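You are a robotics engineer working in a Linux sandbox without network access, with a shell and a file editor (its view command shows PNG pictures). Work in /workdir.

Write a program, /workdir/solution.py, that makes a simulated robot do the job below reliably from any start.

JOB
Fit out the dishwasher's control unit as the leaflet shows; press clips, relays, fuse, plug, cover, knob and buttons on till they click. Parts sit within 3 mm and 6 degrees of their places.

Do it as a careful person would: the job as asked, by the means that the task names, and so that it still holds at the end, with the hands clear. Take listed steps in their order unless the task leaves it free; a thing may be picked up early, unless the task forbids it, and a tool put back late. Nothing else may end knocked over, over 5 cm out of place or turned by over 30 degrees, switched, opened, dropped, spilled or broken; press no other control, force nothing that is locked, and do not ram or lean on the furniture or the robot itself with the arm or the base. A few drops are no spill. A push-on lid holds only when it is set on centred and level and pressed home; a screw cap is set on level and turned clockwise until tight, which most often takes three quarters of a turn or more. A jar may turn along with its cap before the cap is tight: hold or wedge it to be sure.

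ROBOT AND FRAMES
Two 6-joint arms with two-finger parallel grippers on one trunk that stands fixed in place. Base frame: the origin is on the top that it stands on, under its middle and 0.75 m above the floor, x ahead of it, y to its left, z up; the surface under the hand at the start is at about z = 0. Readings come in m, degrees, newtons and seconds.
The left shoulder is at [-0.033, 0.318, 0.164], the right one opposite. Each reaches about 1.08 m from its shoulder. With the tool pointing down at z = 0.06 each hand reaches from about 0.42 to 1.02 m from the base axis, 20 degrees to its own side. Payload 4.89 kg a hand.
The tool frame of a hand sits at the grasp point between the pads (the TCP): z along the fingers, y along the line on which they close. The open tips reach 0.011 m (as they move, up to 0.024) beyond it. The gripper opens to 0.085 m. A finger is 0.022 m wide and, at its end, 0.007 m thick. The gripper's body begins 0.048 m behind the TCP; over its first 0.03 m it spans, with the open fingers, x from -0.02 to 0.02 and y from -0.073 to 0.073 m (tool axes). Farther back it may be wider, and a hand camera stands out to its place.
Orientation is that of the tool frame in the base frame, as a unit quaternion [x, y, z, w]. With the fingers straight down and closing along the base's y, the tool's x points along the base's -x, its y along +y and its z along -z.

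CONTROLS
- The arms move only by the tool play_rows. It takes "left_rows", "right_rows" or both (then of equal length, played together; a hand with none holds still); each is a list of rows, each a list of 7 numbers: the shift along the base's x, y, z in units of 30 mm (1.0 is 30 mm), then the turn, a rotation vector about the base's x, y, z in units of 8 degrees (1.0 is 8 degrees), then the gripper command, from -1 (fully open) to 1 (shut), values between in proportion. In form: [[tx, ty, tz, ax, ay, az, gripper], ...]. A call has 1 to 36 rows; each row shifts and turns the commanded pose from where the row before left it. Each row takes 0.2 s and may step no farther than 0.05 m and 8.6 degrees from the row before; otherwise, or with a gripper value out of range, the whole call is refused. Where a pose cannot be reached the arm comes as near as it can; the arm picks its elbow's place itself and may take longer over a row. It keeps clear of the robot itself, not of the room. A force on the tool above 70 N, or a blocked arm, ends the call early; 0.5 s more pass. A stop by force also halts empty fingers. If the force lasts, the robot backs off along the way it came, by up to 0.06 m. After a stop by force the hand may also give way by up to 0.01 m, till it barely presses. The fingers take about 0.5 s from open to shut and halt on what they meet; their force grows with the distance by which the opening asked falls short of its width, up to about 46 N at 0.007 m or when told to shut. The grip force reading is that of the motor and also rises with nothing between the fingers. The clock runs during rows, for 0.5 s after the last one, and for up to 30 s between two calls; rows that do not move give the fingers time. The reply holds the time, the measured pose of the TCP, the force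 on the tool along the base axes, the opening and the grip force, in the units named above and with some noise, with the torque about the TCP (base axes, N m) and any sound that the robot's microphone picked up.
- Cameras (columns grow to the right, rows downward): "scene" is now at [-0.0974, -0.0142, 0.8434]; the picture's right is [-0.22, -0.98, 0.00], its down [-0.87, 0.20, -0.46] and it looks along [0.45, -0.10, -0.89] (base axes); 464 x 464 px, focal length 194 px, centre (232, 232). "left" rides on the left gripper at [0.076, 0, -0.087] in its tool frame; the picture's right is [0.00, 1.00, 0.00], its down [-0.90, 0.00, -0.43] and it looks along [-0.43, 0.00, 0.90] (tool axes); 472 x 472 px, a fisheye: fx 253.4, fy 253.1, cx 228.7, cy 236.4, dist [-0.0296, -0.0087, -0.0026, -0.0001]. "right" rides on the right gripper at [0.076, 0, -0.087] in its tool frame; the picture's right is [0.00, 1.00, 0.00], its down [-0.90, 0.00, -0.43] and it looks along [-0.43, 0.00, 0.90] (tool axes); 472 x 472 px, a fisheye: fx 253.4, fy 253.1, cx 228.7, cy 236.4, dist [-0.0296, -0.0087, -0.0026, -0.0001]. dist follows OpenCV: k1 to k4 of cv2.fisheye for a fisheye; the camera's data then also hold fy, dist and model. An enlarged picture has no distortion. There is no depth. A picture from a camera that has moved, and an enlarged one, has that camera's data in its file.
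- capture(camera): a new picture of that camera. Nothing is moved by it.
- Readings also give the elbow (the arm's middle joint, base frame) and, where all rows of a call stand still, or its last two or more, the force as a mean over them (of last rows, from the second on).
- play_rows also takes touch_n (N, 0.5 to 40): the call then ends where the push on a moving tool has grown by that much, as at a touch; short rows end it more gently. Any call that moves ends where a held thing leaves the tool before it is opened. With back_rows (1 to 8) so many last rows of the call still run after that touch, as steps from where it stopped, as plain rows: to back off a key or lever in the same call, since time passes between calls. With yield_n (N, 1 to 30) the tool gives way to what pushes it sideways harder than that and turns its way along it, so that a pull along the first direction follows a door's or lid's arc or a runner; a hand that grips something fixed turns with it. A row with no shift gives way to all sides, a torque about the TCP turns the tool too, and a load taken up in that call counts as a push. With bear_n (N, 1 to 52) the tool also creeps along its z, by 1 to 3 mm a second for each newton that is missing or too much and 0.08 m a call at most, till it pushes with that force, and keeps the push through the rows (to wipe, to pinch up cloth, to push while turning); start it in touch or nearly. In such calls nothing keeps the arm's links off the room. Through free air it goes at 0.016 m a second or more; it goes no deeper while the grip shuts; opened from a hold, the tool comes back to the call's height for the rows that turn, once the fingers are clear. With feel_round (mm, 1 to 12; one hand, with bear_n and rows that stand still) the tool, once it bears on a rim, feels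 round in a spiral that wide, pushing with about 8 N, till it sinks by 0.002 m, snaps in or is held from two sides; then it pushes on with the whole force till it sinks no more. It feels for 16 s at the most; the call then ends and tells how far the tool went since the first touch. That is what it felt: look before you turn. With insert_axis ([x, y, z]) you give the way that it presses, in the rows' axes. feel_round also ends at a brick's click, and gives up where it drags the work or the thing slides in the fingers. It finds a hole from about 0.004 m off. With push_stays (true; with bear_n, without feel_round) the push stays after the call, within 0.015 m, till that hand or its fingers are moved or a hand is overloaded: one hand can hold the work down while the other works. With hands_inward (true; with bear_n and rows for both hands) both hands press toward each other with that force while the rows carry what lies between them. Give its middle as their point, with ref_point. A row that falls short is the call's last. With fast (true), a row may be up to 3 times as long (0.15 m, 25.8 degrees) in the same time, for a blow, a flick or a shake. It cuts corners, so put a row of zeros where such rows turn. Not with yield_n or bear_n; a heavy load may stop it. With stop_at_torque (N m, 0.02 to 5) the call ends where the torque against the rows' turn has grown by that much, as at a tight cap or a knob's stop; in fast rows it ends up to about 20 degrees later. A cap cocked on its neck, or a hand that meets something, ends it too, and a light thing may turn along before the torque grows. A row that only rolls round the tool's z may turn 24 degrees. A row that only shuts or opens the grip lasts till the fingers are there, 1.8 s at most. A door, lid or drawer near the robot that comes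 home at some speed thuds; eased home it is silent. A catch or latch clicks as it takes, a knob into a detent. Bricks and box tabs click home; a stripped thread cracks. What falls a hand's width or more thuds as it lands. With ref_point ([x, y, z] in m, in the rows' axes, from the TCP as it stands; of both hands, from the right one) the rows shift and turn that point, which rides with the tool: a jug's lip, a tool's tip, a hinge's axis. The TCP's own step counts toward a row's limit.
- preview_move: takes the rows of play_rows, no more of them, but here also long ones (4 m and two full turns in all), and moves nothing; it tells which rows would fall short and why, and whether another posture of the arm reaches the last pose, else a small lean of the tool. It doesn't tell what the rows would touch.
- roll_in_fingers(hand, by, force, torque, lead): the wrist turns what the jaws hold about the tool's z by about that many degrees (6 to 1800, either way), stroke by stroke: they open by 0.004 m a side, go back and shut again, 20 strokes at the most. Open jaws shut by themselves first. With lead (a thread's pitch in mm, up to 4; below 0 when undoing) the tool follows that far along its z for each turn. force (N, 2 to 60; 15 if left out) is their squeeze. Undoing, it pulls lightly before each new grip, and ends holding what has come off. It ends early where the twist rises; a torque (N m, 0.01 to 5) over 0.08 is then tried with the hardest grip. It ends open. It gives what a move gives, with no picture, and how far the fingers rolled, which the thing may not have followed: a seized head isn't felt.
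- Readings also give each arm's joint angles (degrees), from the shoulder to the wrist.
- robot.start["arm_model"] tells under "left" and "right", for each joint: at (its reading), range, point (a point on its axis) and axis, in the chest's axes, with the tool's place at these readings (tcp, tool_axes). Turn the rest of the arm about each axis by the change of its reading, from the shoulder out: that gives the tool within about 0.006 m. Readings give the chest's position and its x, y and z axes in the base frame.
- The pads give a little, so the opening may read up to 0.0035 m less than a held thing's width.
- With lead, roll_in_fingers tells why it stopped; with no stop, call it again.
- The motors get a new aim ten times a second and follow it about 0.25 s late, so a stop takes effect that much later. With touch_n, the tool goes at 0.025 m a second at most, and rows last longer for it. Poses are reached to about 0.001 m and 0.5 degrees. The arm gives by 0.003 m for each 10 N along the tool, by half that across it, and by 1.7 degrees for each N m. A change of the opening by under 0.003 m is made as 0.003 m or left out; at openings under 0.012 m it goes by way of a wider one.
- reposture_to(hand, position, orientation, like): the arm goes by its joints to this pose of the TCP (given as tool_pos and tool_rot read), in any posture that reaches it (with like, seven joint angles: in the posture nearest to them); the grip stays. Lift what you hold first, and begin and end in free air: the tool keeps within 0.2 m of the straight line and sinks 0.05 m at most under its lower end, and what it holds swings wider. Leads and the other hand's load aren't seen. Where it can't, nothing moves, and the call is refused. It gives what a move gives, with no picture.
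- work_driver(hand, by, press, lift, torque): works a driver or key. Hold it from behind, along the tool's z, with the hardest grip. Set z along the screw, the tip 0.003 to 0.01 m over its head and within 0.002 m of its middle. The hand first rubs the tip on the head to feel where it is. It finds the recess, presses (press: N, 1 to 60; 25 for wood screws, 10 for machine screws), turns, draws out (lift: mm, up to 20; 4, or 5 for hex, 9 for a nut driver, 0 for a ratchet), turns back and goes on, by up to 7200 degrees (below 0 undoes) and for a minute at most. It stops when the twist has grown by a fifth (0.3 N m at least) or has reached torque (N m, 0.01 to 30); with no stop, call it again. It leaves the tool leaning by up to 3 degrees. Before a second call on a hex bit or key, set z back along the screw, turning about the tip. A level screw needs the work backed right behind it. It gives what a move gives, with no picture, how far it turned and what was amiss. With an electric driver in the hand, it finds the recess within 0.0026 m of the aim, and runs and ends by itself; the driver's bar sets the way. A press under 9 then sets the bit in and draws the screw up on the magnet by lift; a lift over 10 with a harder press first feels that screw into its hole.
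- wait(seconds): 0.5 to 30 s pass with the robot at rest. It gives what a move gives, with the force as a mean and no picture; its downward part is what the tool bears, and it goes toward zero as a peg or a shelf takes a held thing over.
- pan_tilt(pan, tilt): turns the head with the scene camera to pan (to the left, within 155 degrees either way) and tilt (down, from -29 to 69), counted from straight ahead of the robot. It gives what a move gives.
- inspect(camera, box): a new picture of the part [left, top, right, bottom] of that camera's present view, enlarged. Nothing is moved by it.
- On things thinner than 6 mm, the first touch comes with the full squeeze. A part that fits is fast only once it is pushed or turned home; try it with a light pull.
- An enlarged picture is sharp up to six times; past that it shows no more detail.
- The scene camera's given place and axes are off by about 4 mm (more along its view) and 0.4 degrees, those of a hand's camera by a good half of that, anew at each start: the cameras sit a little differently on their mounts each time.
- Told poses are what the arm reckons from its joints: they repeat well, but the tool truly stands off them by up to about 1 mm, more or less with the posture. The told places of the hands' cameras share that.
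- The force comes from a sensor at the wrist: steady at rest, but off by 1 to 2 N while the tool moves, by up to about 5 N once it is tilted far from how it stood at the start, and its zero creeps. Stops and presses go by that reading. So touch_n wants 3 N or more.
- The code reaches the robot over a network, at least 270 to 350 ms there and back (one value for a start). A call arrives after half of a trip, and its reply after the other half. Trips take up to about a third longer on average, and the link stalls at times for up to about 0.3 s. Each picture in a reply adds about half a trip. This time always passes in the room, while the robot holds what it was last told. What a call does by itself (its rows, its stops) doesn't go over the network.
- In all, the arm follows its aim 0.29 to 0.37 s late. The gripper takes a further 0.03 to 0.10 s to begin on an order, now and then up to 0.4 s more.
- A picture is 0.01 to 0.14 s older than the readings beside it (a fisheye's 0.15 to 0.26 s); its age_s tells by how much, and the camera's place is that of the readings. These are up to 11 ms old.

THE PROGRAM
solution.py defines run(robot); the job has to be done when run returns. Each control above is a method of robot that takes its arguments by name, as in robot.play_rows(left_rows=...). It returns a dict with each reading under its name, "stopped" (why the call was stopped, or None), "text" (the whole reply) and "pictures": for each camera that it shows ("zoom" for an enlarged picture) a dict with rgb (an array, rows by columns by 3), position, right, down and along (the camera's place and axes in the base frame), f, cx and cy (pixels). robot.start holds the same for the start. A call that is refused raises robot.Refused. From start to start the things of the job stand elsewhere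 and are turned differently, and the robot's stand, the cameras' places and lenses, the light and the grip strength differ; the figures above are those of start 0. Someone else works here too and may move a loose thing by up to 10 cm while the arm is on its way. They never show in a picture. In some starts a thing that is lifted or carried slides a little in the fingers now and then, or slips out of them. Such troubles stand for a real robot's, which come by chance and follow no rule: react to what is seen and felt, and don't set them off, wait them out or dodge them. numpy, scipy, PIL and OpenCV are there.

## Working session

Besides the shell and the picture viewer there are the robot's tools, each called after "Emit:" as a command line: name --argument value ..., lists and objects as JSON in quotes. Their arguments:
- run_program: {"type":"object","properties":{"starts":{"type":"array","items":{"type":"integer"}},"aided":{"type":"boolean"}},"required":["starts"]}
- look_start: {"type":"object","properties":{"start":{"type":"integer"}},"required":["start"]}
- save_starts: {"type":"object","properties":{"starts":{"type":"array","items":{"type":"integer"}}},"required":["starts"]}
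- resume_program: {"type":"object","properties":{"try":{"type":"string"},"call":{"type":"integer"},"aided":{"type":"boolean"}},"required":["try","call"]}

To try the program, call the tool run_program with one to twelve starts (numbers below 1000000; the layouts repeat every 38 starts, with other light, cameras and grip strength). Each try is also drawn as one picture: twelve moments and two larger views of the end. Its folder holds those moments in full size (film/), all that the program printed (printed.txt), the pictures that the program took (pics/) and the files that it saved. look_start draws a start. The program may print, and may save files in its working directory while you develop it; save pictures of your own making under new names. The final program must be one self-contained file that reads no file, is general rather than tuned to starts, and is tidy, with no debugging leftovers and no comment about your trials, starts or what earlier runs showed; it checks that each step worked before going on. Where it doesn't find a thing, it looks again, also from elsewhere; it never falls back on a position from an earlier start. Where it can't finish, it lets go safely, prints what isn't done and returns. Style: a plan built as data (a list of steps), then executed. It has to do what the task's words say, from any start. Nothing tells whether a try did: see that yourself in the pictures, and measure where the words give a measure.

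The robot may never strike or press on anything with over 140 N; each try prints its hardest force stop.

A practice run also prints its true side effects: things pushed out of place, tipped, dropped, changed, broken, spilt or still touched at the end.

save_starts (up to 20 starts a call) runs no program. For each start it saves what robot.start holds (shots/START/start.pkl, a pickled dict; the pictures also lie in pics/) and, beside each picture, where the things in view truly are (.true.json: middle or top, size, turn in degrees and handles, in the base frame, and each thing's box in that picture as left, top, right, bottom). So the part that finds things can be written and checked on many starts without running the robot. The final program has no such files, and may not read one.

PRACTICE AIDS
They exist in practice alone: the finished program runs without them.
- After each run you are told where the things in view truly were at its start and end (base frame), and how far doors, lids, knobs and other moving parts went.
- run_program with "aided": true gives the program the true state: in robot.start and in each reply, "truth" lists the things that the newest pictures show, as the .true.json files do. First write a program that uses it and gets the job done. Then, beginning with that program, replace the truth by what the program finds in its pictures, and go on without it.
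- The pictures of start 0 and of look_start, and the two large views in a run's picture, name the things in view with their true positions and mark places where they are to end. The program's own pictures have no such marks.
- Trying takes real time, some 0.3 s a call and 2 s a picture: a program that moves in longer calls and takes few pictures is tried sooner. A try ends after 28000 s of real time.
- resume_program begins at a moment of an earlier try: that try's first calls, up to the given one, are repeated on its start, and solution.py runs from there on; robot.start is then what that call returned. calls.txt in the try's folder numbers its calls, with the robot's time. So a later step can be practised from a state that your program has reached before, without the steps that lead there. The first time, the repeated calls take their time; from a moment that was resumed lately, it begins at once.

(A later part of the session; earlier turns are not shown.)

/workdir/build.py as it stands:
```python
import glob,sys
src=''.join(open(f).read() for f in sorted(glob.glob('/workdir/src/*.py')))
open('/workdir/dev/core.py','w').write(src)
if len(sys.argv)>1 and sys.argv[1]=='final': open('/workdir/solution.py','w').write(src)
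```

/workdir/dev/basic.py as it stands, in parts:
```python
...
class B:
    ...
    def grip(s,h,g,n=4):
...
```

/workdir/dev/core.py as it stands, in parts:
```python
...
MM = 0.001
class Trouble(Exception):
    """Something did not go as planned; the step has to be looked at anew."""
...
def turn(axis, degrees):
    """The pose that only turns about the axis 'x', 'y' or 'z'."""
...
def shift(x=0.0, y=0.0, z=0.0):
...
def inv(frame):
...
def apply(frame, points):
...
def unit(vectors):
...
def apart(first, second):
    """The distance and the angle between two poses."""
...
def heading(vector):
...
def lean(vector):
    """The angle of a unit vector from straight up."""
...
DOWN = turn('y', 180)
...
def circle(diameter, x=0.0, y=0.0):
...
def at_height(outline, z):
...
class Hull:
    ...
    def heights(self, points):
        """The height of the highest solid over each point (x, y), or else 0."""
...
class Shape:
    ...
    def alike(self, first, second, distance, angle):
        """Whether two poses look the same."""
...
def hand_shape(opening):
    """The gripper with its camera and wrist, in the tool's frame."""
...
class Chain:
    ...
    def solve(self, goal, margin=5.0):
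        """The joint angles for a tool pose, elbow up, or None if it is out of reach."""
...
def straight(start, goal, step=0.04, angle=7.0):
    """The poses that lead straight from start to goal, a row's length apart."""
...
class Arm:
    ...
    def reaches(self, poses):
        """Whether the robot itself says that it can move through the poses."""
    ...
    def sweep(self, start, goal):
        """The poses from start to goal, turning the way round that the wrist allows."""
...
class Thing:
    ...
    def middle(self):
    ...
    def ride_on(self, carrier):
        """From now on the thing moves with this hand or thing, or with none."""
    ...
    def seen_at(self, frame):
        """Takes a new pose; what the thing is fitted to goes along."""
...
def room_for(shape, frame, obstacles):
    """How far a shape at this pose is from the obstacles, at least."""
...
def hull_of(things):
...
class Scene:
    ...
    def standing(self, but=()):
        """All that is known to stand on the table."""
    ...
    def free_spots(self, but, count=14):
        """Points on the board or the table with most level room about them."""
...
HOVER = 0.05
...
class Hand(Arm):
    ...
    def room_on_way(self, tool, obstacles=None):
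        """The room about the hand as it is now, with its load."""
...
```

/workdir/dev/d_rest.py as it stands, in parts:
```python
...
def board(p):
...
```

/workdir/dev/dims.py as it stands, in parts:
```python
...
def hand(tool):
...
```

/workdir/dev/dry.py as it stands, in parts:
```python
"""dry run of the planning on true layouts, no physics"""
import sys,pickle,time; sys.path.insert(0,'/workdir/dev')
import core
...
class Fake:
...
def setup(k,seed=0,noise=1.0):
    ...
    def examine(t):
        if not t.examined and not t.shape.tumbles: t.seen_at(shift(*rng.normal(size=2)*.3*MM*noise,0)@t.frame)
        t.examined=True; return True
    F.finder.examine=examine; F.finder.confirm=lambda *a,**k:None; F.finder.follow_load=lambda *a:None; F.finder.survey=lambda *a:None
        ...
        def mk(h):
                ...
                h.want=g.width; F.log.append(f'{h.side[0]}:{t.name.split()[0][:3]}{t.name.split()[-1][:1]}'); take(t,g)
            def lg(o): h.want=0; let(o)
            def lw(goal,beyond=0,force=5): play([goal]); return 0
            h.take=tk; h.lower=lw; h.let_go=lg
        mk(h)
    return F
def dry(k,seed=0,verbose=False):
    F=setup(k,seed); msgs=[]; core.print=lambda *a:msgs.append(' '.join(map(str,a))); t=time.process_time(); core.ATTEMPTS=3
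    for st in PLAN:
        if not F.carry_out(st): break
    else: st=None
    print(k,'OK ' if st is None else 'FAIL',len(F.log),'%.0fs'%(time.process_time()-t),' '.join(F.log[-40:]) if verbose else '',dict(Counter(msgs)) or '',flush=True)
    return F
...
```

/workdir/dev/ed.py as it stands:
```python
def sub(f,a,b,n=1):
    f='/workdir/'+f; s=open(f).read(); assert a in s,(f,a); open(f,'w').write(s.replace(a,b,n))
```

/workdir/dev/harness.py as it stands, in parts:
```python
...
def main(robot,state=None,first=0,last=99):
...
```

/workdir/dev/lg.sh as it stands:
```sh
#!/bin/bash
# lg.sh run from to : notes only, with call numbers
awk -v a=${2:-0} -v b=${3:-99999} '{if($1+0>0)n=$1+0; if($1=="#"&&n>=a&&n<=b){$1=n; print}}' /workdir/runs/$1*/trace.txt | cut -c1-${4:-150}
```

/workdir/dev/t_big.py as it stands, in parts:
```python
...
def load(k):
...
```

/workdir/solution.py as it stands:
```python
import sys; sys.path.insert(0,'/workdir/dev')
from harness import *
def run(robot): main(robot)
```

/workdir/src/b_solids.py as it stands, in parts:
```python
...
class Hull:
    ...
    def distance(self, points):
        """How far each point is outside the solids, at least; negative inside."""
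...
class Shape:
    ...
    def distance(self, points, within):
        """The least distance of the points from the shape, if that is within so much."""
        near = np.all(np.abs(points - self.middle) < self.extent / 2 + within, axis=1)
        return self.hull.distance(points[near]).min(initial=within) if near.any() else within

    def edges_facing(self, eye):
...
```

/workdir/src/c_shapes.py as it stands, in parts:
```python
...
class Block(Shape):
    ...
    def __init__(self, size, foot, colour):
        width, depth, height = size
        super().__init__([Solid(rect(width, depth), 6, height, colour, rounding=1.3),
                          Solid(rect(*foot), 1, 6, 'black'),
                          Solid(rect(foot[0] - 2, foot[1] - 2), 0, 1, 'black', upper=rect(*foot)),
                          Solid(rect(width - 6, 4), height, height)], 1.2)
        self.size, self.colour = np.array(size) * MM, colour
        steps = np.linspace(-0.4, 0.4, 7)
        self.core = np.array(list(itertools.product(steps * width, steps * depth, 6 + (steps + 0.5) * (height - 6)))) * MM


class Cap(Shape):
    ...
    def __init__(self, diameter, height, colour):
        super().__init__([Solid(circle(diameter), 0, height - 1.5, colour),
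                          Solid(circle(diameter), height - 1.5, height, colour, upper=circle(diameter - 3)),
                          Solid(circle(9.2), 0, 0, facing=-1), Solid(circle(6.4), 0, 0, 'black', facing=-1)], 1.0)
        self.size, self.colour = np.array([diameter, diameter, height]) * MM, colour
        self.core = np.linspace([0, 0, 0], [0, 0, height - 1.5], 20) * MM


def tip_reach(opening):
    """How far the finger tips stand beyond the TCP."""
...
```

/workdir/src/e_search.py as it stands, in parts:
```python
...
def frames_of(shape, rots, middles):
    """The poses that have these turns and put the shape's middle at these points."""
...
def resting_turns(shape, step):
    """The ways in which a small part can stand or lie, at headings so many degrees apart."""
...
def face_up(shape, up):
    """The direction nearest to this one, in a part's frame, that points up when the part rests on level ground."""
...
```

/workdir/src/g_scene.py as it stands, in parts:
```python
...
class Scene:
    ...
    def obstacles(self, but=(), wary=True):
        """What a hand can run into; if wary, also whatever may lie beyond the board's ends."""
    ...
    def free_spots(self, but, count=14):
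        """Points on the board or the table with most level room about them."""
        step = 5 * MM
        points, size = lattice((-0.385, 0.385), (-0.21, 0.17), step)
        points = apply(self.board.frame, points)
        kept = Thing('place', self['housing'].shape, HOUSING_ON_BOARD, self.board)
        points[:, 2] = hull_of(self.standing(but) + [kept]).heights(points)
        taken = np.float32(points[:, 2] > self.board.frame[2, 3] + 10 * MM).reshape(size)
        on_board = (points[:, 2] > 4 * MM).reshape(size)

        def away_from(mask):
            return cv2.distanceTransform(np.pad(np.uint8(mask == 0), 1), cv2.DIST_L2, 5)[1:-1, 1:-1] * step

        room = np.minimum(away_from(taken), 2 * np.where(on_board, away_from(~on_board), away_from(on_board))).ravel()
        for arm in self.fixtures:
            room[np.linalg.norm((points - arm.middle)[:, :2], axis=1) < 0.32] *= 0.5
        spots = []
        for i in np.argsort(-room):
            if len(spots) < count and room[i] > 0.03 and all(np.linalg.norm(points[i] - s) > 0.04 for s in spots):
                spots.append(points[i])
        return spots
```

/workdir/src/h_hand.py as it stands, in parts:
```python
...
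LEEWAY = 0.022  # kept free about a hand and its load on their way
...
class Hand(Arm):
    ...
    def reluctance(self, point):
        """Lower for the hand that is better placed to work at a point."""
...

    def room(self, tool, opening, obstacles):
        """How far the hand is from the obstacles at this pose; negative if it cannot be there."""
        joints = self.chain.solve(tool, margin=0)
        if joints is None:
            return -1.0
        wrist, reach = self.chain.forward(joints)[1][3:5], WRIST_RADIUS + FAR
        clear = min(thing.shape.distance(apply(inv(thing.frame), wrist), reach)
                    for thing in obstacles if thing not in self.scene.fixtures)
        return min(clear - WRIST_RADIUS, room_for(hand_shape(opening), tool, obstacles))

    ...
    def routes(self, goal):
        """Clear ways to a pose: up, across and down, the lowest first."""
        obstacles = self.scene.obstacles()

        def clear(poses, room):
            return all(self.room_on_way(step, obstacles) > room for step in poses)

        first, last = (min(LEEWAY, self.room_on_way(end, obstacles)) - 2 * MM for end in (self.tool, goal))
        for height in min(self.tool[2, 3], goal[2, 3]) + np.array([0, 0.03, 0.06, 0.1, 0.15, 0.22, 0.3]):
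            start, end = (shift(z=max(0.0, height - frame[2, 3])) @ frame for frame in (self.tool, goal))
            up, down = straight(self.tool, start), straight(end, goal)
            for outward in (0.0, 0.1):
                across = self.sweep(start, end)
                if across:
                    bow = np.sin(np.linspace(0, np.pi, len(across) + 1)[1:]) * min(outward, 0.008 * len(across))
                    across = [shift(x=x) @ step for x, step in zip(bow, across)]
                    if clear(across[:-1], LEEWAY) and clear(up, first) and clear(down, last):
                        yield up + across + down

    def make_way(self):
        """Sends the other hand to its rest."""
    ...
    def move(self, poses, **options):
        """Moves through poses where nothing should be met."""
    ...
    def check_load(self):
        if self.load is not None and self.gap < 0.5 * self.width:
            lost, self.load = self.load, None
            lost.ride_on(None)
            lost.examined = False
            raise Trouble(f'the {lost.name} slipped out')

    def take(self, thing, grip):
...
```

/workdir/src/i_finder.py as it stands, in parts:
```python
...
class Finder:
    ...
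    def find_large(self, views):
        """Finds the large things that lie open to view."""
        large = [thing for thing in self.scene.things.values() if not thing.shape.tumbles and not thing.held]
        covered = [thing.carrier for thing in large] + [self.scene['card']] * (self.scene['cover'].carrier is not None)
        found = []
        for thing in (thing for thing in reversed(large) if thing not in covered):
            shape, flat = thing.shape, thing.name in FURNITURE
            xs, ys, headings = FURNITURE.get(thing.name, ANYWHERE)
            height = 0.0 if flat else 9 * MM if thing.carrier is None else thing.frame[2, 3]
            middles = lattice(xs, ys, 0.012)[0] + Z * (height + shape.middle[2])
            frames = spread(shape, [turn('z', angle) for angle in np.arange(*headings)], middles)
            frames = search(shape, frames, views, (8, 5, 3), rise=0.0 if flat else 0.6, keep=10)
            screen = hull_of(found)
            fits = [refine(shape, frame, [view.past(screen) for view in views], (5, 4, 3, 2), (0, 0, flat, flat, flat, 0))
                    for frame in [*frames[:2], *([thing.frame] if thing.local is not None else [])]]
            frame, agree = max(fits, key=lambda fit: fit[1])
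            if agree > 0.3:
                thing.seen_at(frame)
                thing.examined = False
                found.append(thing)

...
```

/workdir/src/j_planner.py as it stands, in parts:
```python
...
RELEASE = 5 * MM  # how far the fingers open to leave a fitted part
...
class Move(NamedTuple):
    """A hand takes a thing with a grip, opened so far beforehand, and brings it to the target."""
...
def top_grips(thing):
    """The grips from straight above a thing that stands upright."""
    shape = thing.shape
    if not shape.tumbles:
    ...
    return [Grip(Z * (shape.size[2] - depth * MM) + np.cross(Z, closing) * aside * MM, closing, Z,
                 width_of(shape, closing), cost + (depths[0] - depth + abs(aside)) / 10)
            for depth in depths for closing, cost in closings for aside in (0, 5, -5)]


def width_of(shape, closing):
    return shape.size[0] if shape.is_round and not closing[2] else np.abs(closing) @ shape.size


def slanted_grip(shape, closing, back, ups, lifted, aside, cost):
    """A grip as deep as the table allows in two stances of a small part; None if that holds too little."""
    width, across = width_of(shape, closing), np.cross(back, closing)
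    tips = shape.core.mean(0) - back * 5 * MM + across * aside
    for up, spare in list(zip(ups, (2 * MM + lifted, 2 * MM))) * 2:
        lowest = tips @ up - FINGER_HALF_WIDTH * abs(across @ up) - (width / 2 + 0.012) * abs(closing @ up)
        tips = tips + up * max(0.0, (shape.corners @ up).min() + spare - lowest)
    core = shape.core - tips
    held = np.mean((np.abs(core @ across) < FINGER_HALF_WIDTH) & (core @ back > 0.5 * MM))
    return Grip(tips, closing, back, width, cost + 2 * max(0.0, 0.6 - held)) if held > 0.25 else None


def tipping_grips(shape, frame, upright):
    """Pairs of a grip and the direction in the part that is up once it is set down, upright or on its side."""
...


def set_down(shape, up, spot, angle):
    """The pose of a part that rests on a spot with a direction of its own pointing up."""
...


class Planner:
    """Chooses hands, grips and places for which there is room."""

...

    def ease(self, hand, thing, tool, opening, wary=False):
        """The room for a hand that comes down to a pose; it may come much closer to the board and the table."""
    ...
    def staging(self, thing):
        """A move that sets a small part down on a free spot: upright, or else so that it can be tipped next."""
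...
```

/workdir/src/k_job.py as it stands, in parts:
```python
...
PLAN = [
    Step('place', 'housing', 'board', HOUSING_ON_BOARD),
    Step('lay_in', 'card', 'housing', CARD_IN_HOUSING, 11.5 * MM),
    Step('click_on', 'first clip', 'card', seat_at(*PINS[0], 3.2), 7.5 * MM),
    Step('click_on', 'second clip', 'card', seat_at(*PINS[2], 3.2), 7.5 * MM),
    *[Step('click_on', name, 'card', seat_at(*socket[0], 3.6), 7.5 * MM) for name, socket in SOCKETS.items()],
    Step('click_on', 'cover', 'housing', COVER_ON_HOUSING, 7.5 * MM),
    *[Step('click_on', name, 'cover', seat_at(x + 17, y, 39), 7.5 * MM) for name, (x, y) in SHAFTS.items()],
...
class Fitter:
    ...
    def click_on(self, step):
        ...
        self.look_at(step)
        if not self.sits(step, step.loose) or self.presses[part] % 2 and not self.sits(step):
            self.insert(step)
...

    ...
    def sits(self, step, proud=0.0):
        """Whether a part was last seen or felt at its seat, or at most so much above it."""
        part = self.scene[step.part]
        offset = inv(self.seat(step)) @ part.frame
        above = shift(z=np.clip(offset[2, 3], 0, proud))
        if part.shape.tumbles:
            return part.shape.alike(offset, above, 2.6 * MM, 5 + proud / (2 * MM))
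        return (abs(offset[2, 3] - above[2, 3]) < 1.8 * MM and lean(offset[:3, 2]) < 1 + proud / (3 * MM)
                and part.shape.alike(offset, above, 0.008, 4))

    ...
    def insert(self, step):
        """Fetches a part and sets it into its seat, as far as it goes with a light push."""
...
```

View /workdir/v/a.png

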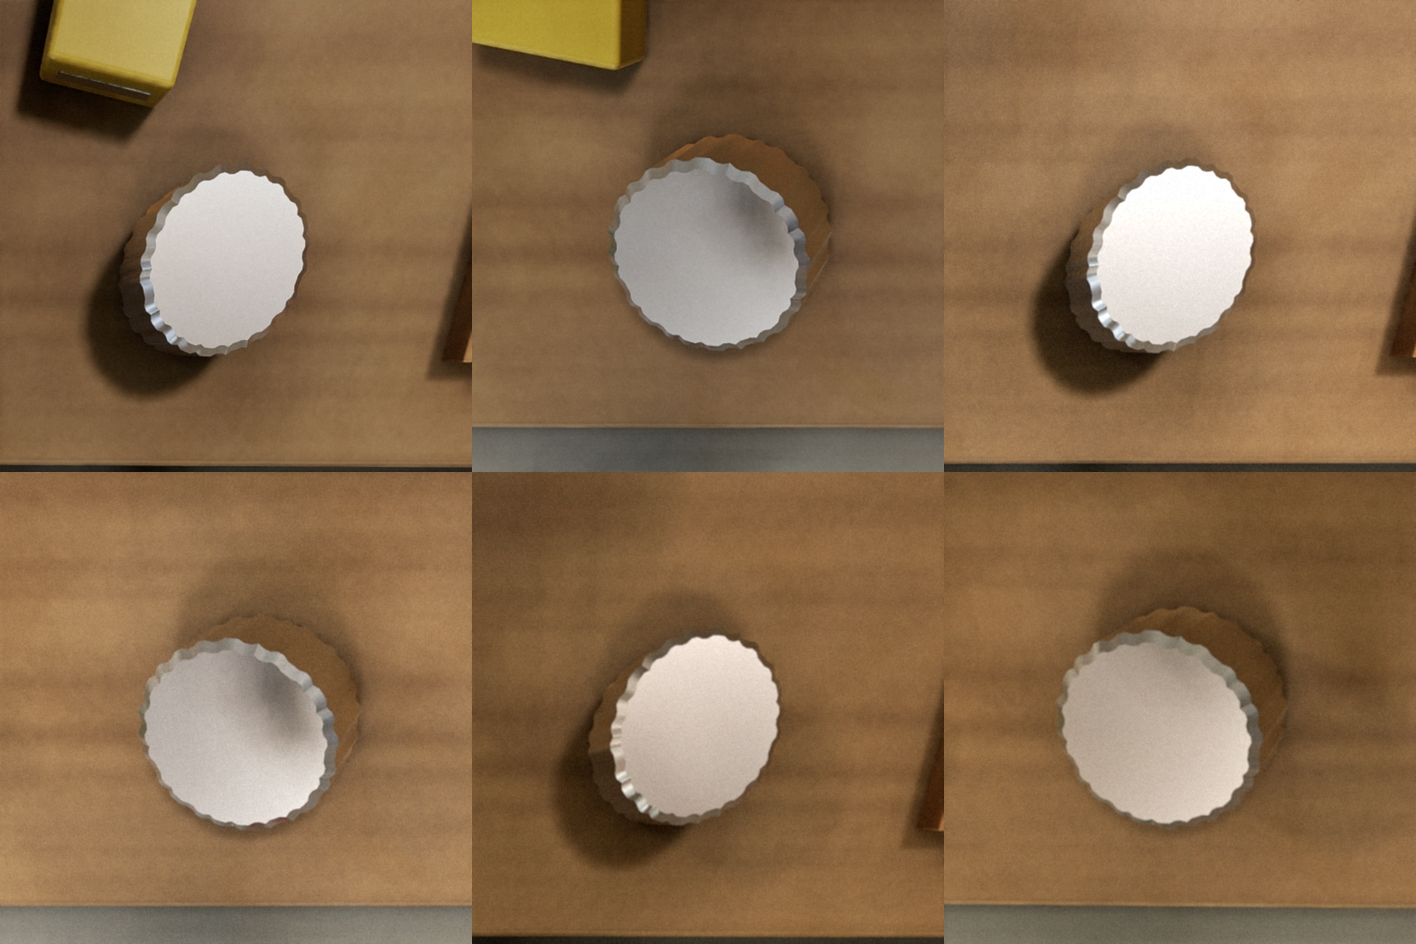

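```bash
cd /workdir && cat > /tmp/e5.py <<'E'
import sys; sys.path.insert(0,'/workdir/dev')
from ed import sub
sub('src/b_solids.py','''        near = np.all(np.abs(points - self.middle) < self.extent / 2 + within, axis=1)
        return self.hull.distance(points[near]).min(initial=within) if near.any() else within
''','''        off_box = (np.abs(points - self.middle) - self.extent / 2).max(1)
        near = off_box < within
        return np.maximum(self.hull.distance(points[near]), off_box[near]).min(initial=within) if near.any() else within
''')
sub('src/i_finder.py','''        thing.seen_at(frame)
        for twin in''','''        if shape.is_round:  # it shows no heading, so it is given the board's
            frame = frame @ turn('z', heading(self.scene.board.frame[:3, 0] @ frame[:3, :3]))
        thing.seen_at(frame)
        for twin in''')
sub('dev/dry.py','''        t.examined=True; return True''','''        if t.shape.is_round: t.seen_at(t.frame@turn('z',heading(sc.board.frame[:3,0]@t.frame[:3,:3])))
        t.examined=True; return True''')
sub('dev/dry.py','''            def lg(o): h.want=0; let(o)''','''            def lg(o):
                h.want=0; t=h.load; let(o); f=t.frame
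                if t.shape.tumbles and apply(f,t.shape.corners)[:,2].min()<0.012:
                    up=face_up(t.shape,f[2,:3]); rot=Rotation.align_vectors([Z],[f[:3,:3]@up])[0].as_matrix()@f[:3,:3]
                    g=frames_of(t.shape,rot[None],t.middle[None])[0]; t.local=shift(z=apply(f,t.shape.corners)[:,2].min()-apply(g,t.shape.corners)[:,2].min())@g''')
s=open('/workdir/src/j_planner.py').read()
a=s.index("def tipping_grips"); b=s.index("def set_down")
s=s[:a]+'''def stances(shape, up, upright):
    """Triples of a closing direction, a direction that is to point up when the part is let go, and a cost.

    A cap may be let go before it is tipped all the way, and settles by itself.
    """
    if not shape.is_round:
        closings = [X, Y]
    elif abs(up[2]) < 0.9:
        closings = [unit(np.cross(up, Z))]
    else:
        closings = [turn('z', angle)[:3, 0] for angle in range(0, 180, 30)]
    for closing in (closing for closing in closings if abs(closing @ up) < 0.65):
        for new_up in [Z] if upright else [np.cross(Z, closing), np.cross(closing, Z)]:
            yield closing, new_up, 0.0
            if shape.is_round and abs(new_up @ up) < 0.5:
                yield closing, unit(new_up + 0.4 * up), 0.3
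    if not upright and abs(up[2]) < 0.65:
        yield Z, face_up(shape, up * [1, 1, 0]), 1.0


def tipping_grips(shape, frame, upright):
    """Pairs of a grip and the direction in the part that is up as it is set down, upright or on its side."""
    up, found = frame[2, :3], []
    for (closing, new_up, cost), slant in itertools.product(stances(shape, up, upright), range(-70, 71, 5)):
        back = Rotation.from_rotvec(closing * slant, degrees=True).apply(new_up)
        first = lean(frame[:3, :3] @ back)
        whole = np.degrees(np.arccos(np.clip(up @ new_up, -1, 1)))
        if first <= 45 and first + abs(slant) < whole + 25 and (abs(slant) >= 45 or slant % 15 == 0):
            cost += (first / 45) ** 2 + (slant / 70) ** 4
            grips = [slanted_grip(shape, closing * side, back, (up, new_up), lifted * MM, aside * MM,
                                  cost + 0.06 * (lifted + abs(aside)))
                     for side in (1, -1) for lifted in (0, 3, 6) for aside in (0, 5, -5, 7.5, -7.5)]
            found += [(grip, new_up) for grip in grips if grip]
    return sorted(found, key=lambda pair: pair[0].cost)


'''+s[b:]
open('/workdir/src/j_planner.py','w').write(s)
E
python /tmp/e5.py; python build.py; cat > dev/dryall.sh <<'E'
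#!/bin/bash
cd /workdir; (timeout 550 python dev/dry.py "range(0,38,2)" $1 > /tmp/dry0.txt 2>&1 &  timeout 550 python dev/dry.py "range(1,38,2)" $1 > /tmp/dry1.txt 2>&1; wait); sort -n /tmp/dry0.txt /tmp/dry1.txt | awk '/OK/&&NF<=4{printf "%s:%s,%s ",$1,$3,$4; next}{print "\n"$0}'
E
chmod +x dev/dryall.sh; dev/dryall.sh
```

```text
0:21,11s 1:20,10s 2:19,12s 3:17,8s 4:20,10s 5:17,7s 
6 FAIL 9 7s  {'orange relay: the right hand finds no way': 3}
7:17,7s 8:21,10s 9:15,6s 10:18,7s 11:18,7s 12:18,6s 13:22,11s 14:21,11s 15:20,12s 16:19,8s 17:18,8s 18:18,7s 19:19,9s 
20 FAIL 16 10s  {'red button: no hand can take the red button': 3}
21:16,7s 
22 FAIL 8 10s  {'orange relay: no hand can take the orange relay': 3}
23:18,7s 24:18,8s 25:18,8s 26:18,7s 27:20,8s 28:17,6s 29:17,7s 30:21,10s 31:19,8s 32:21,11s 33:21,9s 34:17,7s 35:18,10s 36:17,7s 37:19,11s 
```

```bash
cd /workdir && cat > /tmp/d2.py <<'E'
import sys; sys.path.insert(0,'/workdir/dev')
from dry import *
import dry as D
def diag(F,name):
    part=F.scene[name]
    print(name,np.round(part.middle*1000),np.round(part.frame[2,:3],2),np.round(part.frame[:3,2],2),'board edge',round(F.scene.board.frame[0,3]*1000+115),[ (o.name,round(room_for(part.shape,part.frame,[o])*1000)) for o in F.scene.standing(but=[part]) if room_for(part.shape,part.frame,[o])<0.035])
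    for upright in (True,False):
        gs=tipping_grips(part.shape,part.frame,upright)
        for h in F.hands:
            e=np.array([F.planner.ease(h,part,part.frame@g.pose,g.width+7*MM) for g,_ in gs])
            t=np.array([room_for(hand_shape(g.width), set_down(part.shape, up, Z * 0, 0) @ g.pose, [F.scene.table]) for g,up in gs])
            print('   ',upright,h.side,len(gs),np.round(np.sort(e[t>MM])[::-1][:6]*1000,1))
if __name__=='__main__':
  for k,name in ((20,'red button'),(22,'orange relay'),(6,'orange relay')):
    F=dry(k,0,True); diag(F,name)
    for h in F.hands: print(h.side,np.round(h.tool[:3,3]*1000),np.round(h.tool[:3,2],2),np.round(h.tool[:3,0],2),h.load and h.load.name,h.joints)
E
python /tmp/d2.py
```

```text
20 FAIL 16 11s l:carc r:firc r:secc l:firr l:firr r:secr r:secr l:orar l:orar r:fusf l:fusf l:fusf r:plup r:covc r:knok r:greb {'red button: no hand can take the red button': 3}
red button [ 439. -138.    9.] [ 0.02 -1.    0.02] [0.64 0.77 0.02] board edge 425 [('board', 2)]
    True right 130 [ 0.9  0.2  0.2 -0.1 -0.2 -0.2]
    True left 130 [ 0.9  0.2  0.2 -0.1 -0.2 -0.2]
    False right 60 [-3.3 -3.3 -3.3 -3.3 -3.3 -3.3]
    False left 60 [-3.3 -3.3 -3.3 -3.3 -3.3 -3.3]
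right [ 230. -155.  157.] [ 0. -0. -1.] [-0.  1. -0.] None [ 32.   -24.59 137.33 112.75  90.   122.  ]
left [400. 609. 320.] [ 0.  0. -1.] [-1.  0. -0.] None [-49.25 -17.35 108.47  91.11  89.99 -49.25]
22 FAIL 8 10s l:carc r:firc r:secc l:firr l:firr r:secr l:secr l:secr {'orange relay: no hand can take the orange relay': 3}
orange relay [ 420. -150.   20.] [0. 1. 0.] [0.99 0.14 0.  ] board edge 425 [('board', 0), ('plug', 8), ('knob', 27)]
    True right 164 [9.3 9.3 9.3 8.2 6.7 6.6]
    True left 164 [9.3 9.3 9.3 8.2 6.7 6.6]
    False right 60 [17.3 17.3 16.8 16.8 16.8 16.8]
    False left 60 [17.3 17.3 16.8 16.8 16.8 16.8]
right [ 300. -117.  129.] [ 0. -0. -1.] [-1. -0.  0.] None [ 31.3   -9.15 131.9  122.75  90.    31.3 ]
left [400. 609. 320.] [ 0.  0. -1.] [-1.  0. -0.] None [-49.25 -17.35 108.47  91.11  89.99 -49.25]
6 FAIL 9 6s r:houh l:carc r:firc r:secc l:firr l:firr l:firr r:secr l:secr {'orange relay: the right hand finds no way': 3}
orange relay [469.  75.  11.] [0. 1. 0.] [ 0.96 -0.29  0.  ] board edge 417 [('board', 29)]
    True right 164 [23.2 23.2 22.8 22.8 22.3 22.3]
    True left 164 [23.2 23.2 22.8 22.8 22.3 22.3]
    False right 60 [36.9 36.9 36.9 36.9 36.5 36.5]
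    False left 60 [36.9 36.9 36.9 36.9 36.5 36.5]
right [ 292. -121.  129.] [-0.  0. -1.] [-1. -0. -0.] None [ 31.38 -10.47 132.96 122.49  90.    31.38]
left [400. 609. 320.] [ 0.  0. -1.] [-1.  0. -0.] None [-49.25 -17.35 108.47  91.11  89.99 -49.25]
```

```bash
cd /workdir && cat > /tmp/d3.py <<'E'
import sys; sys.path.insert(0,'/workdir/dev')
from dry import *
F=dry(22,0,True); part=F.scene['orange relay']; P=F.planner
print(np.round(np.array(F.scene.free_spots(but=[part]))*1000))
cd=Planner.can_do
def c2(hand,*tools):
    r=cd(hand,*tools)
    print(hand.side,r,[(np.round(t[:3,3]*1000).tolist(),np.round(t[:3,2],1).tolist(),hand.chain.solve(t) is not None,hand.chain.solve(shift(z=.1)@t) is not None) for t in tools]); return r
n=[0]
def c3(hand,*tools):
    n[0]+=1
    return c2(hand,*tools) if n[0]<4 else cd(hand,*tools)
P.can_do=c3; P.staging(part); print(n)
F=dry(6,0,True); part=F.scene['orange relay']; P=F.planner; m=P.staging(part); h=m.hand; h.opening=m.opening
goal=shift(z=HOVER)@part.frame@m.grip.pose; print(goal, h.room_on_way(goal), h.chain.solve(goal), h.room_on_way(h.tool))
for hh in (0,.03,.06,.1,.15,.22,.3): 
    a,b=shift(z=hh)@h.tool,shift(z=hh+h.tool[2,3]-goal[2,3])@goal
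    sw=h.sweep(a,b); print(hh,sw and np.round([h.room_on_way(s)*1000 for s in sw]), np.round([h.room_on_way(s)*1000 for s in straight(b,goal)]))
E
python /tmp/d3.py
```

```text
22 FAIL 8 10s l:carc r:firc r:secc l:firr l:firr r:secr l:secr l:secr {'orange relay: no hand can take the orange relay': 3}
[[ 165.  115.    0.]
 [ 160.   50.    0.]
 [ 395. -360.    9.]
 [ 395. -420.    9.]
 [ 355.  200.    9.]
 [ 150.  -25.    0.]
 [ 395.  200.    9.]
 [ 150. -110.    0.]
 [ 390. -460.    9.]
 [ 150.  -65.    0.]
 [ 315.  210.    9.]
 [ 320.  110.    9.]
 [ 220.  110.    9.]
 [ 280.  110.    9.]]
right False [([429.0, -149.0, 37.0], [-0.3, -0.0, -0.9], False, False), ([148.0, 115.0, 25.0], [0.9, -0.0, -0.3], True, True)]
right False [([429.0, -149.0, 37.0], [-0.3, -0.0, -0.9], False, False), ([143.0, 50.0, 25.0], [0.9, -0.0, -0.3], True, True)]
right False [([429.0, -149.0, 37.0], [-0.3, -0.0, -0.9], False, False), ([150.0, 106.0, 25.0], [0.8, 0.5, -0.3], True, True)]
[42]
6 FAIL 9 7s r:houh l:carc r:firc r:secc l:firr l:firr l:firr r:secr l:secr {'orange relay: the right hand finds no way': 3}
[[ 0.87 -0.29 -0.4   0.48]
 [-0.26 -0.96  0.12  0.07]
 [-0.42  0.   -0.91  0.08]
 [ 0.    0.    0.    1.  ]] 0.021871740313733373 [  30.63   34.41   84.06  101.02   71.81 -135.19] 0.04
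0 [40. 40. 40. 40. 40. 40. 40. 40. 40. 40. 40. 40. 40. 40. 40. 40. 40. 40. 40. 32. 22. 16. 13. 18.] [21. 22.]
0.03 [40. 40. 40. 40. 40. 40. 40. 40. 40. 40. 40. 40. 40. 40. 40. 40. 40. 40. 40. 40. 33. 27. 23. 22.] [17. 21. 22.]
0.06 [40. 40. 40. 40. 40. 40. 40. 40. 40. 40. 40. 40. 40. 40. 40. 40. 40. 40. 40. 40. 40. 40. 34. 30.] [20. 20. 22.]
0.1 [40. 40. 40. 40. 40. 40. 40. 40. 40. 40. 40. 40. 40. 40. 40. 40. 40. 40. 40. 40. 40. 40. 40. 40.] [31. 20. 19. 22.]
0.15 [40. 40. 40. 40. 40. 40. 40. 40. 40. 40. 40. 40. 40. 40. 40. 40. 40. 40. 40. 40. 40. 40. 40. 40.] [40. 38. 26. 18. 20. 22.]
0.22 [40. 40. 40. 40. 40. 40. 40. 40. 40. 40. 40. 40. 40. 40. 40. 40. 40. 40. 40. 40. 40. 40. 40. 40.] [40. 40. 40. 31. 21. 19. 22.]
0.3 [40. 40. 40. 40. 40. 40. 40. 40. 40. 40. 40. 40. 40. 40. 40. 40. 40. 40. 40. 40. 40. 40. 40. 40.] [40. 40. 40. 40. 40. 32. 21. 19. 22.]
```

```bash
cd /workdir && cat > /tmp/e6.py <<'E'
import sys; sys.path.insert(0,'/workdir/dev')
from ed import sub
s=open('/workdir/src/j_planner.py').read()
a=s.index("class Planner:")
s=s[:a]+'''def count_near(marks, hand, tool, distance, angle):
    """How many of the marks, pairs of a hand and a pose, are near this one."""
    return sum(other is hand and np.linalg.norm(mark[:3, 3] - tool[:3, 3]) < distance and apart(mark, tool)[1] < angle
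               for other, mark in marks)


class Planner:
    """Chooses hands, grips and places for which there is room. It would rather not try the same thing twice."""

    def __init__(self, scene, hands):
        self.scene, self.hands = scene, hands
        self.tried, self.refused = [], []

    def tries(self, hand, tool):
        return count_near(self.tried, hand, tool, 4 * MM, 6)

    def chosen(self, move):
        self.tried += [(move.hand, frame @ move.grip.pose) for frame in (move.thing.frame, move.target)]
        return move

    def ease(self, hand, thing, tool, opening, wary=False):
        """The room for a hand that comes down to a pose; it may come much closer to the board and the table."""
        floor = [self.scene.board, self.scene.table]
        others = [other for other in self.scene.obstacles(floor, wary) if other.root is not thing and other not in floor]
        least = 4 * room_for(hand_shape(opening), tool, floor)
        for height in (0, 0.012, 0.03, HOVER):
            if least > 0:
                least = min(least, hand.room(shift(z=height) @ tool, opening, others, margin=6))
        return least

    def opening(self, hand, thing, frame, grip, need):
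        """How wide the hand can open to take a thing with so much room to spare; None if not enough."""
        for extra in (14 * MM, 7 * MM):
            if self.ease(hand, thing, frame @ grip.pose, grip.width + extra) > need:
                return grip.width + extra
        return None

    def is_refused(self, hand, tool):
        return count_near(self.refused, hand, tool, 0.02, 12) > 0

    def can_do(self, hand, *tools):
        """Whether the robot itself says that the hand gets down to these poses, one after the other."""
        if any(self.is_refused(hand, tool) for tool in tools):
            return False
        way = []
        hand.make_way()
        for low in tools:
            high = shift(z=0.1) @ low
            across = hand.sweep(way[-1] if way else hand.tool, high)
            way += (across or [])[::-3][::-1] + [low, high]
            if across is None or not hand.reaches(way):
                self.refused.append((hand, low))
                return False
        return True

    def direct(self, thing, targets):
        """A move that brings an upright thing to one of the targets, pairs of a pose and a cost; or None."""
        if lean(thing.frame[:3, 2]) > 35:
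            return None
        self.refused, eases = [], {}
        holds = [(3 * hand.reluctance(thing.middle) + grip.cost + self.tries(hand, thing.frame @ grip.pose), hand, grip)
                 for hand in self.hands for grip in top_grips(thing)]
        options = sorted(itertools.product(holds, targets), key=lambda option: option[0][0] + option[1][1])
        opening = functools.cache(lambda hand, grip, need: self.opening(hand, thing, thing.frame, grip, need))
        for need, ((_, hand, grip), (target, _)) in itertools.product((2.5 * MM, 1.0 * MM), options):
            if opening(hand, grip, need) is None:
                continue
            tool = target @ grip.pose
            key = (hand, grip.width, np.rint(tool * 1000).astype(int).tobytes())
            if key not in eases:
                eases[key] = self.ease(hand, thing, tool, grip.width + RELEASE)
            if eases[key] > need and self.can_do(hand, thing.frame @ grip.pose, tool):
                return self.chosen(Move(hand, thing, grip, opening(hand, grip, need), target))
        return None

    def poke(self, thing):
        """A hand, and the pose in a thing's frame at which its shut fingers touch the middle of its top."""
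        self.refused = []
        top = shift(*apply(thing.frame, Z * thing.shape.corners[:, 2].max())) @ turn('z', heading(thing.frame[:3, 0]))
        top = top @ DOWN @ shift(z=-tip_reach(0))
        for hand in sorted(self.hands, key=lambda hand: hand.reluctance(thing.middle)):
            tools = sorted((top @ turn('z', angle) for angle in range(0, 360, 30)), key=lambda t: apart(t, hand.tool)[1])
            for need, tool in itertools.product((3.5 * MM, MM), tools):
                if self.ease(hand, thing, tool, 0) > need and self.can_do(hand, tool):
                    return hand, inv(thing.frame) @ tool
        raise Trouble(f'no hand can press on the {thing.name}')

    def staging(self, thing):
        """A move that sets a small part down on a free spot: upright, or else so that it can be tipped next."""
        self.refused, spots = [], self.scene.free_spots(but=[thing])
        hands = sorted(self.hands, key=lambda hand: hand.reluctance(thing.middle))
        for upright in (True, False):
            grips = [(grip, up) for grip, up in tipping_grips(thing.shape, thing.frame, upright)
                     if self.clears_table(thing, grip, up)]
            for need, hand in itertools.product((4 * MM, 1.5 * MM), hands):
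                for grip, up in sorted(grips, key=lambda pair: pair[0].cost + self.tries(hand, thing.frame @ pair[0].pose)):
                    opening = self.opening(hand, thing, thing.frame, grip, need)
                    if opening is None or not self.can_do(hand, thing.frame @ grip.pose):
                        continue
                    for target in itertools.islice(self.places(hand, thing, grip, up, spots), 4):
                        if self.can_do(hand, thing.frame @ grip.pose, target @ grip.pose):
                            return self.chosen(Move(hand, thing, grip, opening, target))
        return None

    def clears_table(self, thing, grip, up):
        tool = set_down(thing.shape, up, Z * 0, 0) @ grip.pose
        return room_for(hand_shape(grip.width), tool, [self.scene.table]) > 1.5 * MM

    def places(self, hand, thing, grip, up, spots):
        """The poses on free spots at which the hand can set a part down, the nearest and least turned first."""
        targets = [(0.02 * rank + np.linalg.norm(spot - thing.middle) / 2, set_down(thing.shape, up, spot, angle))
                   for rank, spot in enumerate(spots) for angle in range(0, 360, 30)]
        for _, target in sorted(targets, key=lambda pair: pair[0] + apart(thing.frame, pair[1])[1] / 1000
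                                + self.tries(hand, pair[1] @ grip.pose)):
            tool = target @ grip.pose
            if self.is_refused(hand, tool) or self.ease(hand, thing, tool, grip.width + 14 * MM, wary=True) < 5 * MM:
                continue
            if up[2] > 0.9 or self.can_be_tipped(hand, thing, target):
                yield target

    def can_be_tipped(self, hand, thing, frame):
        grips = (grip for grip, up in tipping_grips(thing.shape, frame, True) if self.clears_table(thing, grip, up))
        return any(self.opening(hand, thing, frame, grip, 5 * MM) for grip in itertools.islice(grips, 12))
'''
open('/workdir/src/j_planner.py','w').write(s)
sub('src/j_planner.py',"lifted in (0, 3, 6)","lifted in (0, 3, 6, 9)")
sub('src/j_planner.py',"    core = shape.core - tips\n","    core = (shape.end_core if closing[2] else shape.core) - tips\n")
sub('src/c_shapes.py',"6 + (steps + 0.5) * (height - 6)))) * MM\n","6 + (steps + 0.5) * (height - 6)))) * MM\n        self.end_core = self.core\n")
sub('src/c_shapes.py',"height - 1.5], 20) * MM\n","height - 1.5], 20) * MM\n        self.end_core = at_height(circle(diameter - 4), height / 2)\n")
sub('src/h_hand.py',"def room(self, tool, opening, obstacles):","def room(self, tool, opening, obstacles, margin=0):")
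sub('src/h_hand.py',"self.chain.solve(tool, margin=0)","self.chain.solve(tool, margin)")
sub('src/h_hand.py',"(min(LEEWAY, self.room_on_way(end, obstacles)) - 2 * MM for","(0.7 * min(LEEWAY, self.room_on_way(end, obstacles)) - 2 * MM for")
sub('src/g_scene.py','''        for arm in self.fixtures:
            room[np.linalg.norm((points - arm.middle)[:, :2], axis=1) < 0.32] *= 0.5
''','''        cramped = points[:, 0] < 0.2
        for arm in self.fixtures:
            cramped |= np.linalg.norm((points - arm.middle)[:, :2], axis=1) < 0.32
        room[cramped] = np.minimum(room[cramped] * 0.7, 0.035)
''')
E
python /tmp/e6.py; python build.py; dev/dryall.sh; python -c "
import pickle; m=pickle.load(open('/workdir/shots/0/start.pkl','rb'))['arm_model']; print(m['left']['range'])"
```

```text
0:21,12s 1:20,9s 2:19,11s 3:17,8s 4:20,8s 5:17,6s 6:19,8s 7:17,6s 8:21,10s 9:15,5s 10:18,7s 11:18,6s 12:18,6s 13:22,12s 14:21,10s 15:20,11s 16:19,7s 17:18,7s 18:18,7s 19:19,8s 20:19,8s 21:16,7s 22:17,7s 23:18,7s 24:18,7s 25:18,7s 26:18,6s 27:20,9s 28:17,5s 29:17,6s 30:21,9s 31:19,7s 32:21,12s 33:21,10s 34:17,6s 35:18,9s 36:17,6s 37:19,11s [[-170.0, 170.0], [-95.0, 112.0], [0.0, 0.0], [2.0, 164.0], [-66.0, 273.0], [-170.0, 170.0], [-175.0, 175.0]]
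```

```bash
cd /workdir && cat > /tmp/e7.py <<'E'
import sys; sys.path.insert(0,'/workdir/dev')
from ed import sub
sub('src/k_job.py',"self.presses[part] % 2 and not self.sits(step):","self.presses[part] % 2 and not (part.clicked or self.sits(step)):")
sub('src/k_job.py','''        """Whether a part was last seen or felt at its seat, or at most so much above it."""''','''        """Whether a part was last seen or felt at its seat, or at most so much above it.

        Once it has clicked, more is put down to the errors of seeing.
        """''')
sub('src/k_job.py','''        above = shift(z=np.clip(offset[2, 3], 0, proud))
        if part.shape.tumbles:
            return part.shape.alike(offset, above, 2.6 * MM, 5 + proud / (2 * MM))
        return (abs(offset[2, 3] - above[2, 3]) < 1.8 * MM and lean(offset[:3, 2]) < 1 + proud / (3 * MM)
''','''        above, slack = shift(z=np.clip(offset[2, 3], 0, proud)), 1.7 if part.clicked else 1.0
        if part.shape.tumbles:
            return part.shape.alike(offset, above, 2.7 * MM * slack, 5 * slack + proud / (2 * MM))
        return (abs(offset[2, 3] - above[2, 3]) < 2.7 * MM * slack and lean(offset[:3, 2]) < slack + proud / (3 * MM)
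''')
sub('src/k_job.py',"3.6), 7.5 * MM)","3.6), 9 * MM)")
sub('src/k_job.py',"COVER_ON_HOUSING, 7.5 * MM)","COVER_ON_HOUSING, 9 * MM)")
sub('src/h_hand.py','''            lost.ride_on(None)
''','''            lost.ride_on(None)
            below = hull_of(self.scene.standing(but=[lost])).heights(lost.middle[None])[0]
            lost.seen_at(shift(z=below - apply(lost.frame, lost.shape.corners)[:, 2].min()) @ lost.frame)
''')
sub('dev/dry.py','''    for st in PLAN:
''','''    rng=np.random.default_rng(k+1000*seed)
    for st in PLAN:
        if seed and rng.random()<0.5: shove(F,F.scene[st.part],rng)
''')
sub('dev/dry.py','''def dry(''','''def shove(F,t,rng):
    sc=F.scene; others=[o for o in sc.obstacles([t]) if o is not sc.board and o is not sc.table]
    for _ in range(50):
        a=rng.uniform(0,6.3); m=t.middle+rng.uniform(.04,.1)*np.array([np.cos(a),np.sin(a),0]); f=t.frame
        up=face_up(t.shape,f[2,:3]); rot=Rotation.align_vectors([Z],[f[:3,:3]@up])[0].as_matrix()@f[:3,:3]
        if t.shape.tumbles and rng.random()<.3: rs=resting_turns(t.shape,30); rot=rs[rng.integers(len(rs))][:3,:3]
        g=frames_of(t.shape,(turn('z',rng.uniform(-25,25))[:3,:3]@rot)[None],m[None])[0]
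        g=shift(z=hull_of([sc.board]).heights(m[None])[0]-apply(g,t.shape.corners)[:,2].min())@g
        if room_for(t.shape,g,others)>3*MM and room_for(t.shape,g,[sc.board])>-.1*MM and m[0]>.13:
            t.local=g; t.examined=False; return
def dry(''')
E
python /tmp/e7.py; python build.py; dev/dryall.sh 1
```

```text
0:21,11s 1:19,9s 2:18,8s 3:18,9s 4:18,7s 
5 FAIL 2 3s  {'first clip: the right hand finds no way': 3}
6:19,7s 7:20,8s 8:20,8s 9:20,7s 10:18,7s 11:20,7s 12:17,6s 
13 FAIL 2 2s  {'first clip: no hand can take the first clip': 3}
14:21,9s 15:21,8s 16:18,6s 17:19,8s 18:21,8s 19:18,8s 20:18,8s 21:18,7s 22:20,9s 23:18,9s 24:20,9s 25:20,8s 
26 FAIL 2 6s  {'first clip: no hand can take the first clip': 3}
27:22,11s 28:19,10s 29:16,5s 30:18,6s 31:17,6s 32:21,10s 33:20,10s 34:17,8s 35:19,7s 36:22,10s 37:21,9s 
```

```bash
cd /workdir && cat > /tmp/d4.py <<'E'
import sys; sys.path.insert(0,'/workdir/dev'); sys.path.insert(0,'/tmp')
from dry import *
from d2 import diag
for k,seed,name in eval(sys.argv[1]):
    F=dry(k,seed,True); diag(F,name)
    for h in F.hands: print(h.side,np.round(h.tool[:3,3]*1000),np.round(h.tool[:3,2],2),np.round(h.tool[:3,0],2),h.load and h.load.name,h.joints)
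E
python /tmp/d4.py "[(5,1,'first clip'),(13,1,'first clip'),(26,1,'first clip')]"
```

```text
5 FAIL 2 3s r:houh l:carc {'first clip: the right hand finds no way': 3}
first clip [ 475. -500.    8.] [ 0. -1.  0.] [1.   0.09 0.  ] board edge 425 []
    True right 68 [24.5 20.9 20.9 20.9 18.7 18.7]
    True left 68 [-1000. -1000. -1000. -1000. -1000. -1000.]
    False right 50 [32.7 32.7 32.7 32.7 32.7 32.7]
    False left 50 [-1000. -1000. -1000. -1000. -1000. -1000.]
right [ 400. -609.  320.] [ 0.  0. -1.] [-1.  0. -0.] None [-49.22 -17.36 108.47  91.11  90.   -49.22]
left [400. 609. 320.] [ 0.  0. -1.] [-1.  0. -0.] None [-49.25 -17.35 108.47  91.11  89.99 -49.25]
13 FAIL 2 2s r:houh l:carc {'first clip: no hand can take the first clip': 3}
first clip [ 437. -365.    8.] [-0. -1.  0.] [ 0.61 -0.79  0.  ] board edge 425 [('board', 1)]
    True right 68 [-5.2 -5.2 -5.3 -5.3 -5.9 -5.9]
    True left 68 [-5.2 -5.2 -5.3 -5.3 -5.9 -5.9]
    False right 50 [-3.3 -3.3 -3.3 -3.3 -3.3 -3.3]
    False left 50 [-3.3 -3.3 -3.3 -3.3 -3.3 -3.3]
right [ 400. -609.  320.] [ 0.  0. -1.] [-1.  0. -0.] None [-49.22 -17.36 108.47  91.11  90.   -49.22]
left [ 263. -131.  109.] [ 0.  0. -1.] [-0.  1.  0.] None [ 56.56  19.65 103.32 122.95  89.99 -33.44]
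26 FAIL 2 6s r:houh l:carc {'first clip: no hand can take the first clip': 3}
first clip [ 354. -371.   16.] [ 0. -1.  0.] [0.57 0.82 0.  ] board edge 425 [('board', 0), ('cover', 9)]
    True right 68 [-2.8 -2.8 -2.9 -2.9 -2.9 -2.9]
    True left 68 [-2.8 -2.8 -2.9 -2.9 -2.9 -2.9]
    False right 50 [-1.7 -1.7 -2.9 -2.9 -2.9 -2.9]
    False left 50 [-1.7 -1.7 -2.9 -2.9 -2.9 -2.9]
right [ 400. -609.  320.] [ 0.  0. -1.] [-1.  0. -0.] None [-49.22 -17.36 108.47  91.11  90.   -49.22]
left [263. -81. 109.] [ 0.  0. -1.] [-0.  1.  0.] None [ 53.58  14.09 110.98 125.06  89.99 -36.41]
```

```bash
cd /workdir && cat > /tmp/e8.py <<'E'
import sys; sys.path.insert(0,'/workdir/dev')
from ed import sub
sub('src/j_planner.py','''    if not upright and abs(up[2]) < 0.65:
        yield Z, face_up(shape, up * [1, 1, 0]), 1.0
''','''    if not upright and abs(up[2]) < 0.65:
        side = face_up(shape, up * [1, 1, 0])
        for angle in range(0, 180, 15):
            yield Rotation.from_rotvec(side * angle, degrees=True).apply(Z), side, 1.0 + (angle % 90 != 0)
''')
sub('src/j_planner.py','''    A cap may be let go before it is tipped all the way, and settles by itself.
''','''    A cap may be let go before it is tipped all the way, and settles by itself.
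    A part that lies hemmed in may be taken any way round, just to get it out.
''')
sub('src/j_planner.py','''def width_of(shape, closing):
    return shape.size[0] if shape.is_round and not closing[2] else np.abs(closing) @ shape.size


''','')
sub('src/j_planner.py',"width_of(shape, closing), cost + (depths","np.abs(closing) @ shape.size if not shape.is_round else shape.size[0], cost + (depths")
s=open('/workdir/src/j_planner.py').read()
s=s.replace("np.abs(closing) @ shape.size if not shape.is_round else shape.size[0], cost + (depths","np.ptp(shape.corners @ closing), cost + (depths")
s=s.replace('''    width, across = width_of(shape, closing), np.cross(back, closing)
    tips = shape.core.mean(0) - back * 5 * MM + across * aside
''','''    reach, across = shape.corners @ closing, np.cross(back, closing)
    width, tips = np.ptp(reach), shape.core.mean(0) - back * 5 * MM + across * aside
    tips = tips + closing * (reach.min() + width / 2 - tips @ closing)
''').replace("shape.end_core if closing[2] else","shape.end_core if abs(closing[2]) > 0.1 else")
s=s.replace("key = (hand, grip.width, np.rint(tool * 1000).astype(int).tobytes())","key = (hand, np.rint(np.append(tool, grip.width) / MM).astype(int).tobytes())")
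open('/workdir/src/j_planner.py','w').write(s)
sub('src/h_hand.py',"        first, last = (0.7 * min(LEEWAY, self.room_on_way(end, obstacles)) - 2 * MM for end in (self.tool, goal))",
"        ends = [self.room_on_way(end, obstacles) for end in (self.tool, goal)]\n        first, last = (min(0.7 * LEEWAY, 0.7 * room, room) - 2 * MM for room in ends)")
E
python /tmp/e8.py; python build.py; python /tmp/d4.py "[(5,1,'first clip'),(13,1,'first clip'),(26,1,'first clip')]" | grep -A1 'OK\|FAIL'; dev/dryall.sh 2
```

```text
5 OK  19 10s r:houh l:carc r:firc r:firc r:secc l:firr l:firr r:secr r:secr r:orar r:orar r:orar r:fusf r:fusf r:plup r:covc r:knok r:greb r:redb 
first clip [225. -73.  34.] [0. 0. 1.] [0. 0. 1.] board edge 425 [('board', 18), ('housing', -4), ('card', 1), ('cover', -12), ('fuse', 22), ('knob', 27)]
--
13 OK  25 15s r:houh l:carc r:firc r:firc r:firc r:secc r:secc l:secc l:firr l:firr r:secr l:secr r:orar r:orar r:orar r:fusf r:fusf r:plup r:covc r:knok r:greb r:greb r:redb r:redb r:redb 
first clip [225. -63.  34.] [0. 0. 1.] [0. 0. 1.] board edge 425 [('board', 18), ('housing', -4), ('card', 1), ('cover', -12), ('fuse', 22), ('knob', 27)]
--
26 OK  21 11s r:houh l:carc r:firc r:firc r:firc r:secc l:firr l:firr l:secr l:secr l:orar r:orar r:orar r:fusf r:fusf r:fusf r:plup l:covc r:knok r:greb r:redb 
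first clip [225. -13.  34.] [0. 0. 1.] [0. 0. 1.] board edge 425 [('board', 18), ('housing', -4), ('card', 1), ('cover', -12), ('fuse', 22), ('knob', 27)]
0:20,10s 1:19,8s 2:16,13s 3:21,12s 4:19,9s 5:19,10s 6:18,7s 7:21,9s 8:22,10s 9:22,12s 10:19,9s 11:18,7s 12:20,7s 13:22,13s 14:20,7s 15:22,11s 16:19,8s 17:19,8s 18:18,7s 19:20,9s 20:20,10s 21:16,6s 22:18,8s 23:18,7s 24:21,10s 25:18,8s 26:18,6s 27:20,11s 28:21,11s 29:17,6s 30:19,8s 31:19,7s 32:20,11s 33:21,10s 34:21,13s 35:18,8s 36:17,10s 37:18,8s 
```

```bash
cd /workdir && python build.py
cat > solution.py <<'E'
import sys; sys.path.insert(0,'/workdir/dev')
from harness import *
def run(robot):
    core.ATTEMPTS=4
    main(robot)
E
```

```text
(no output)
```

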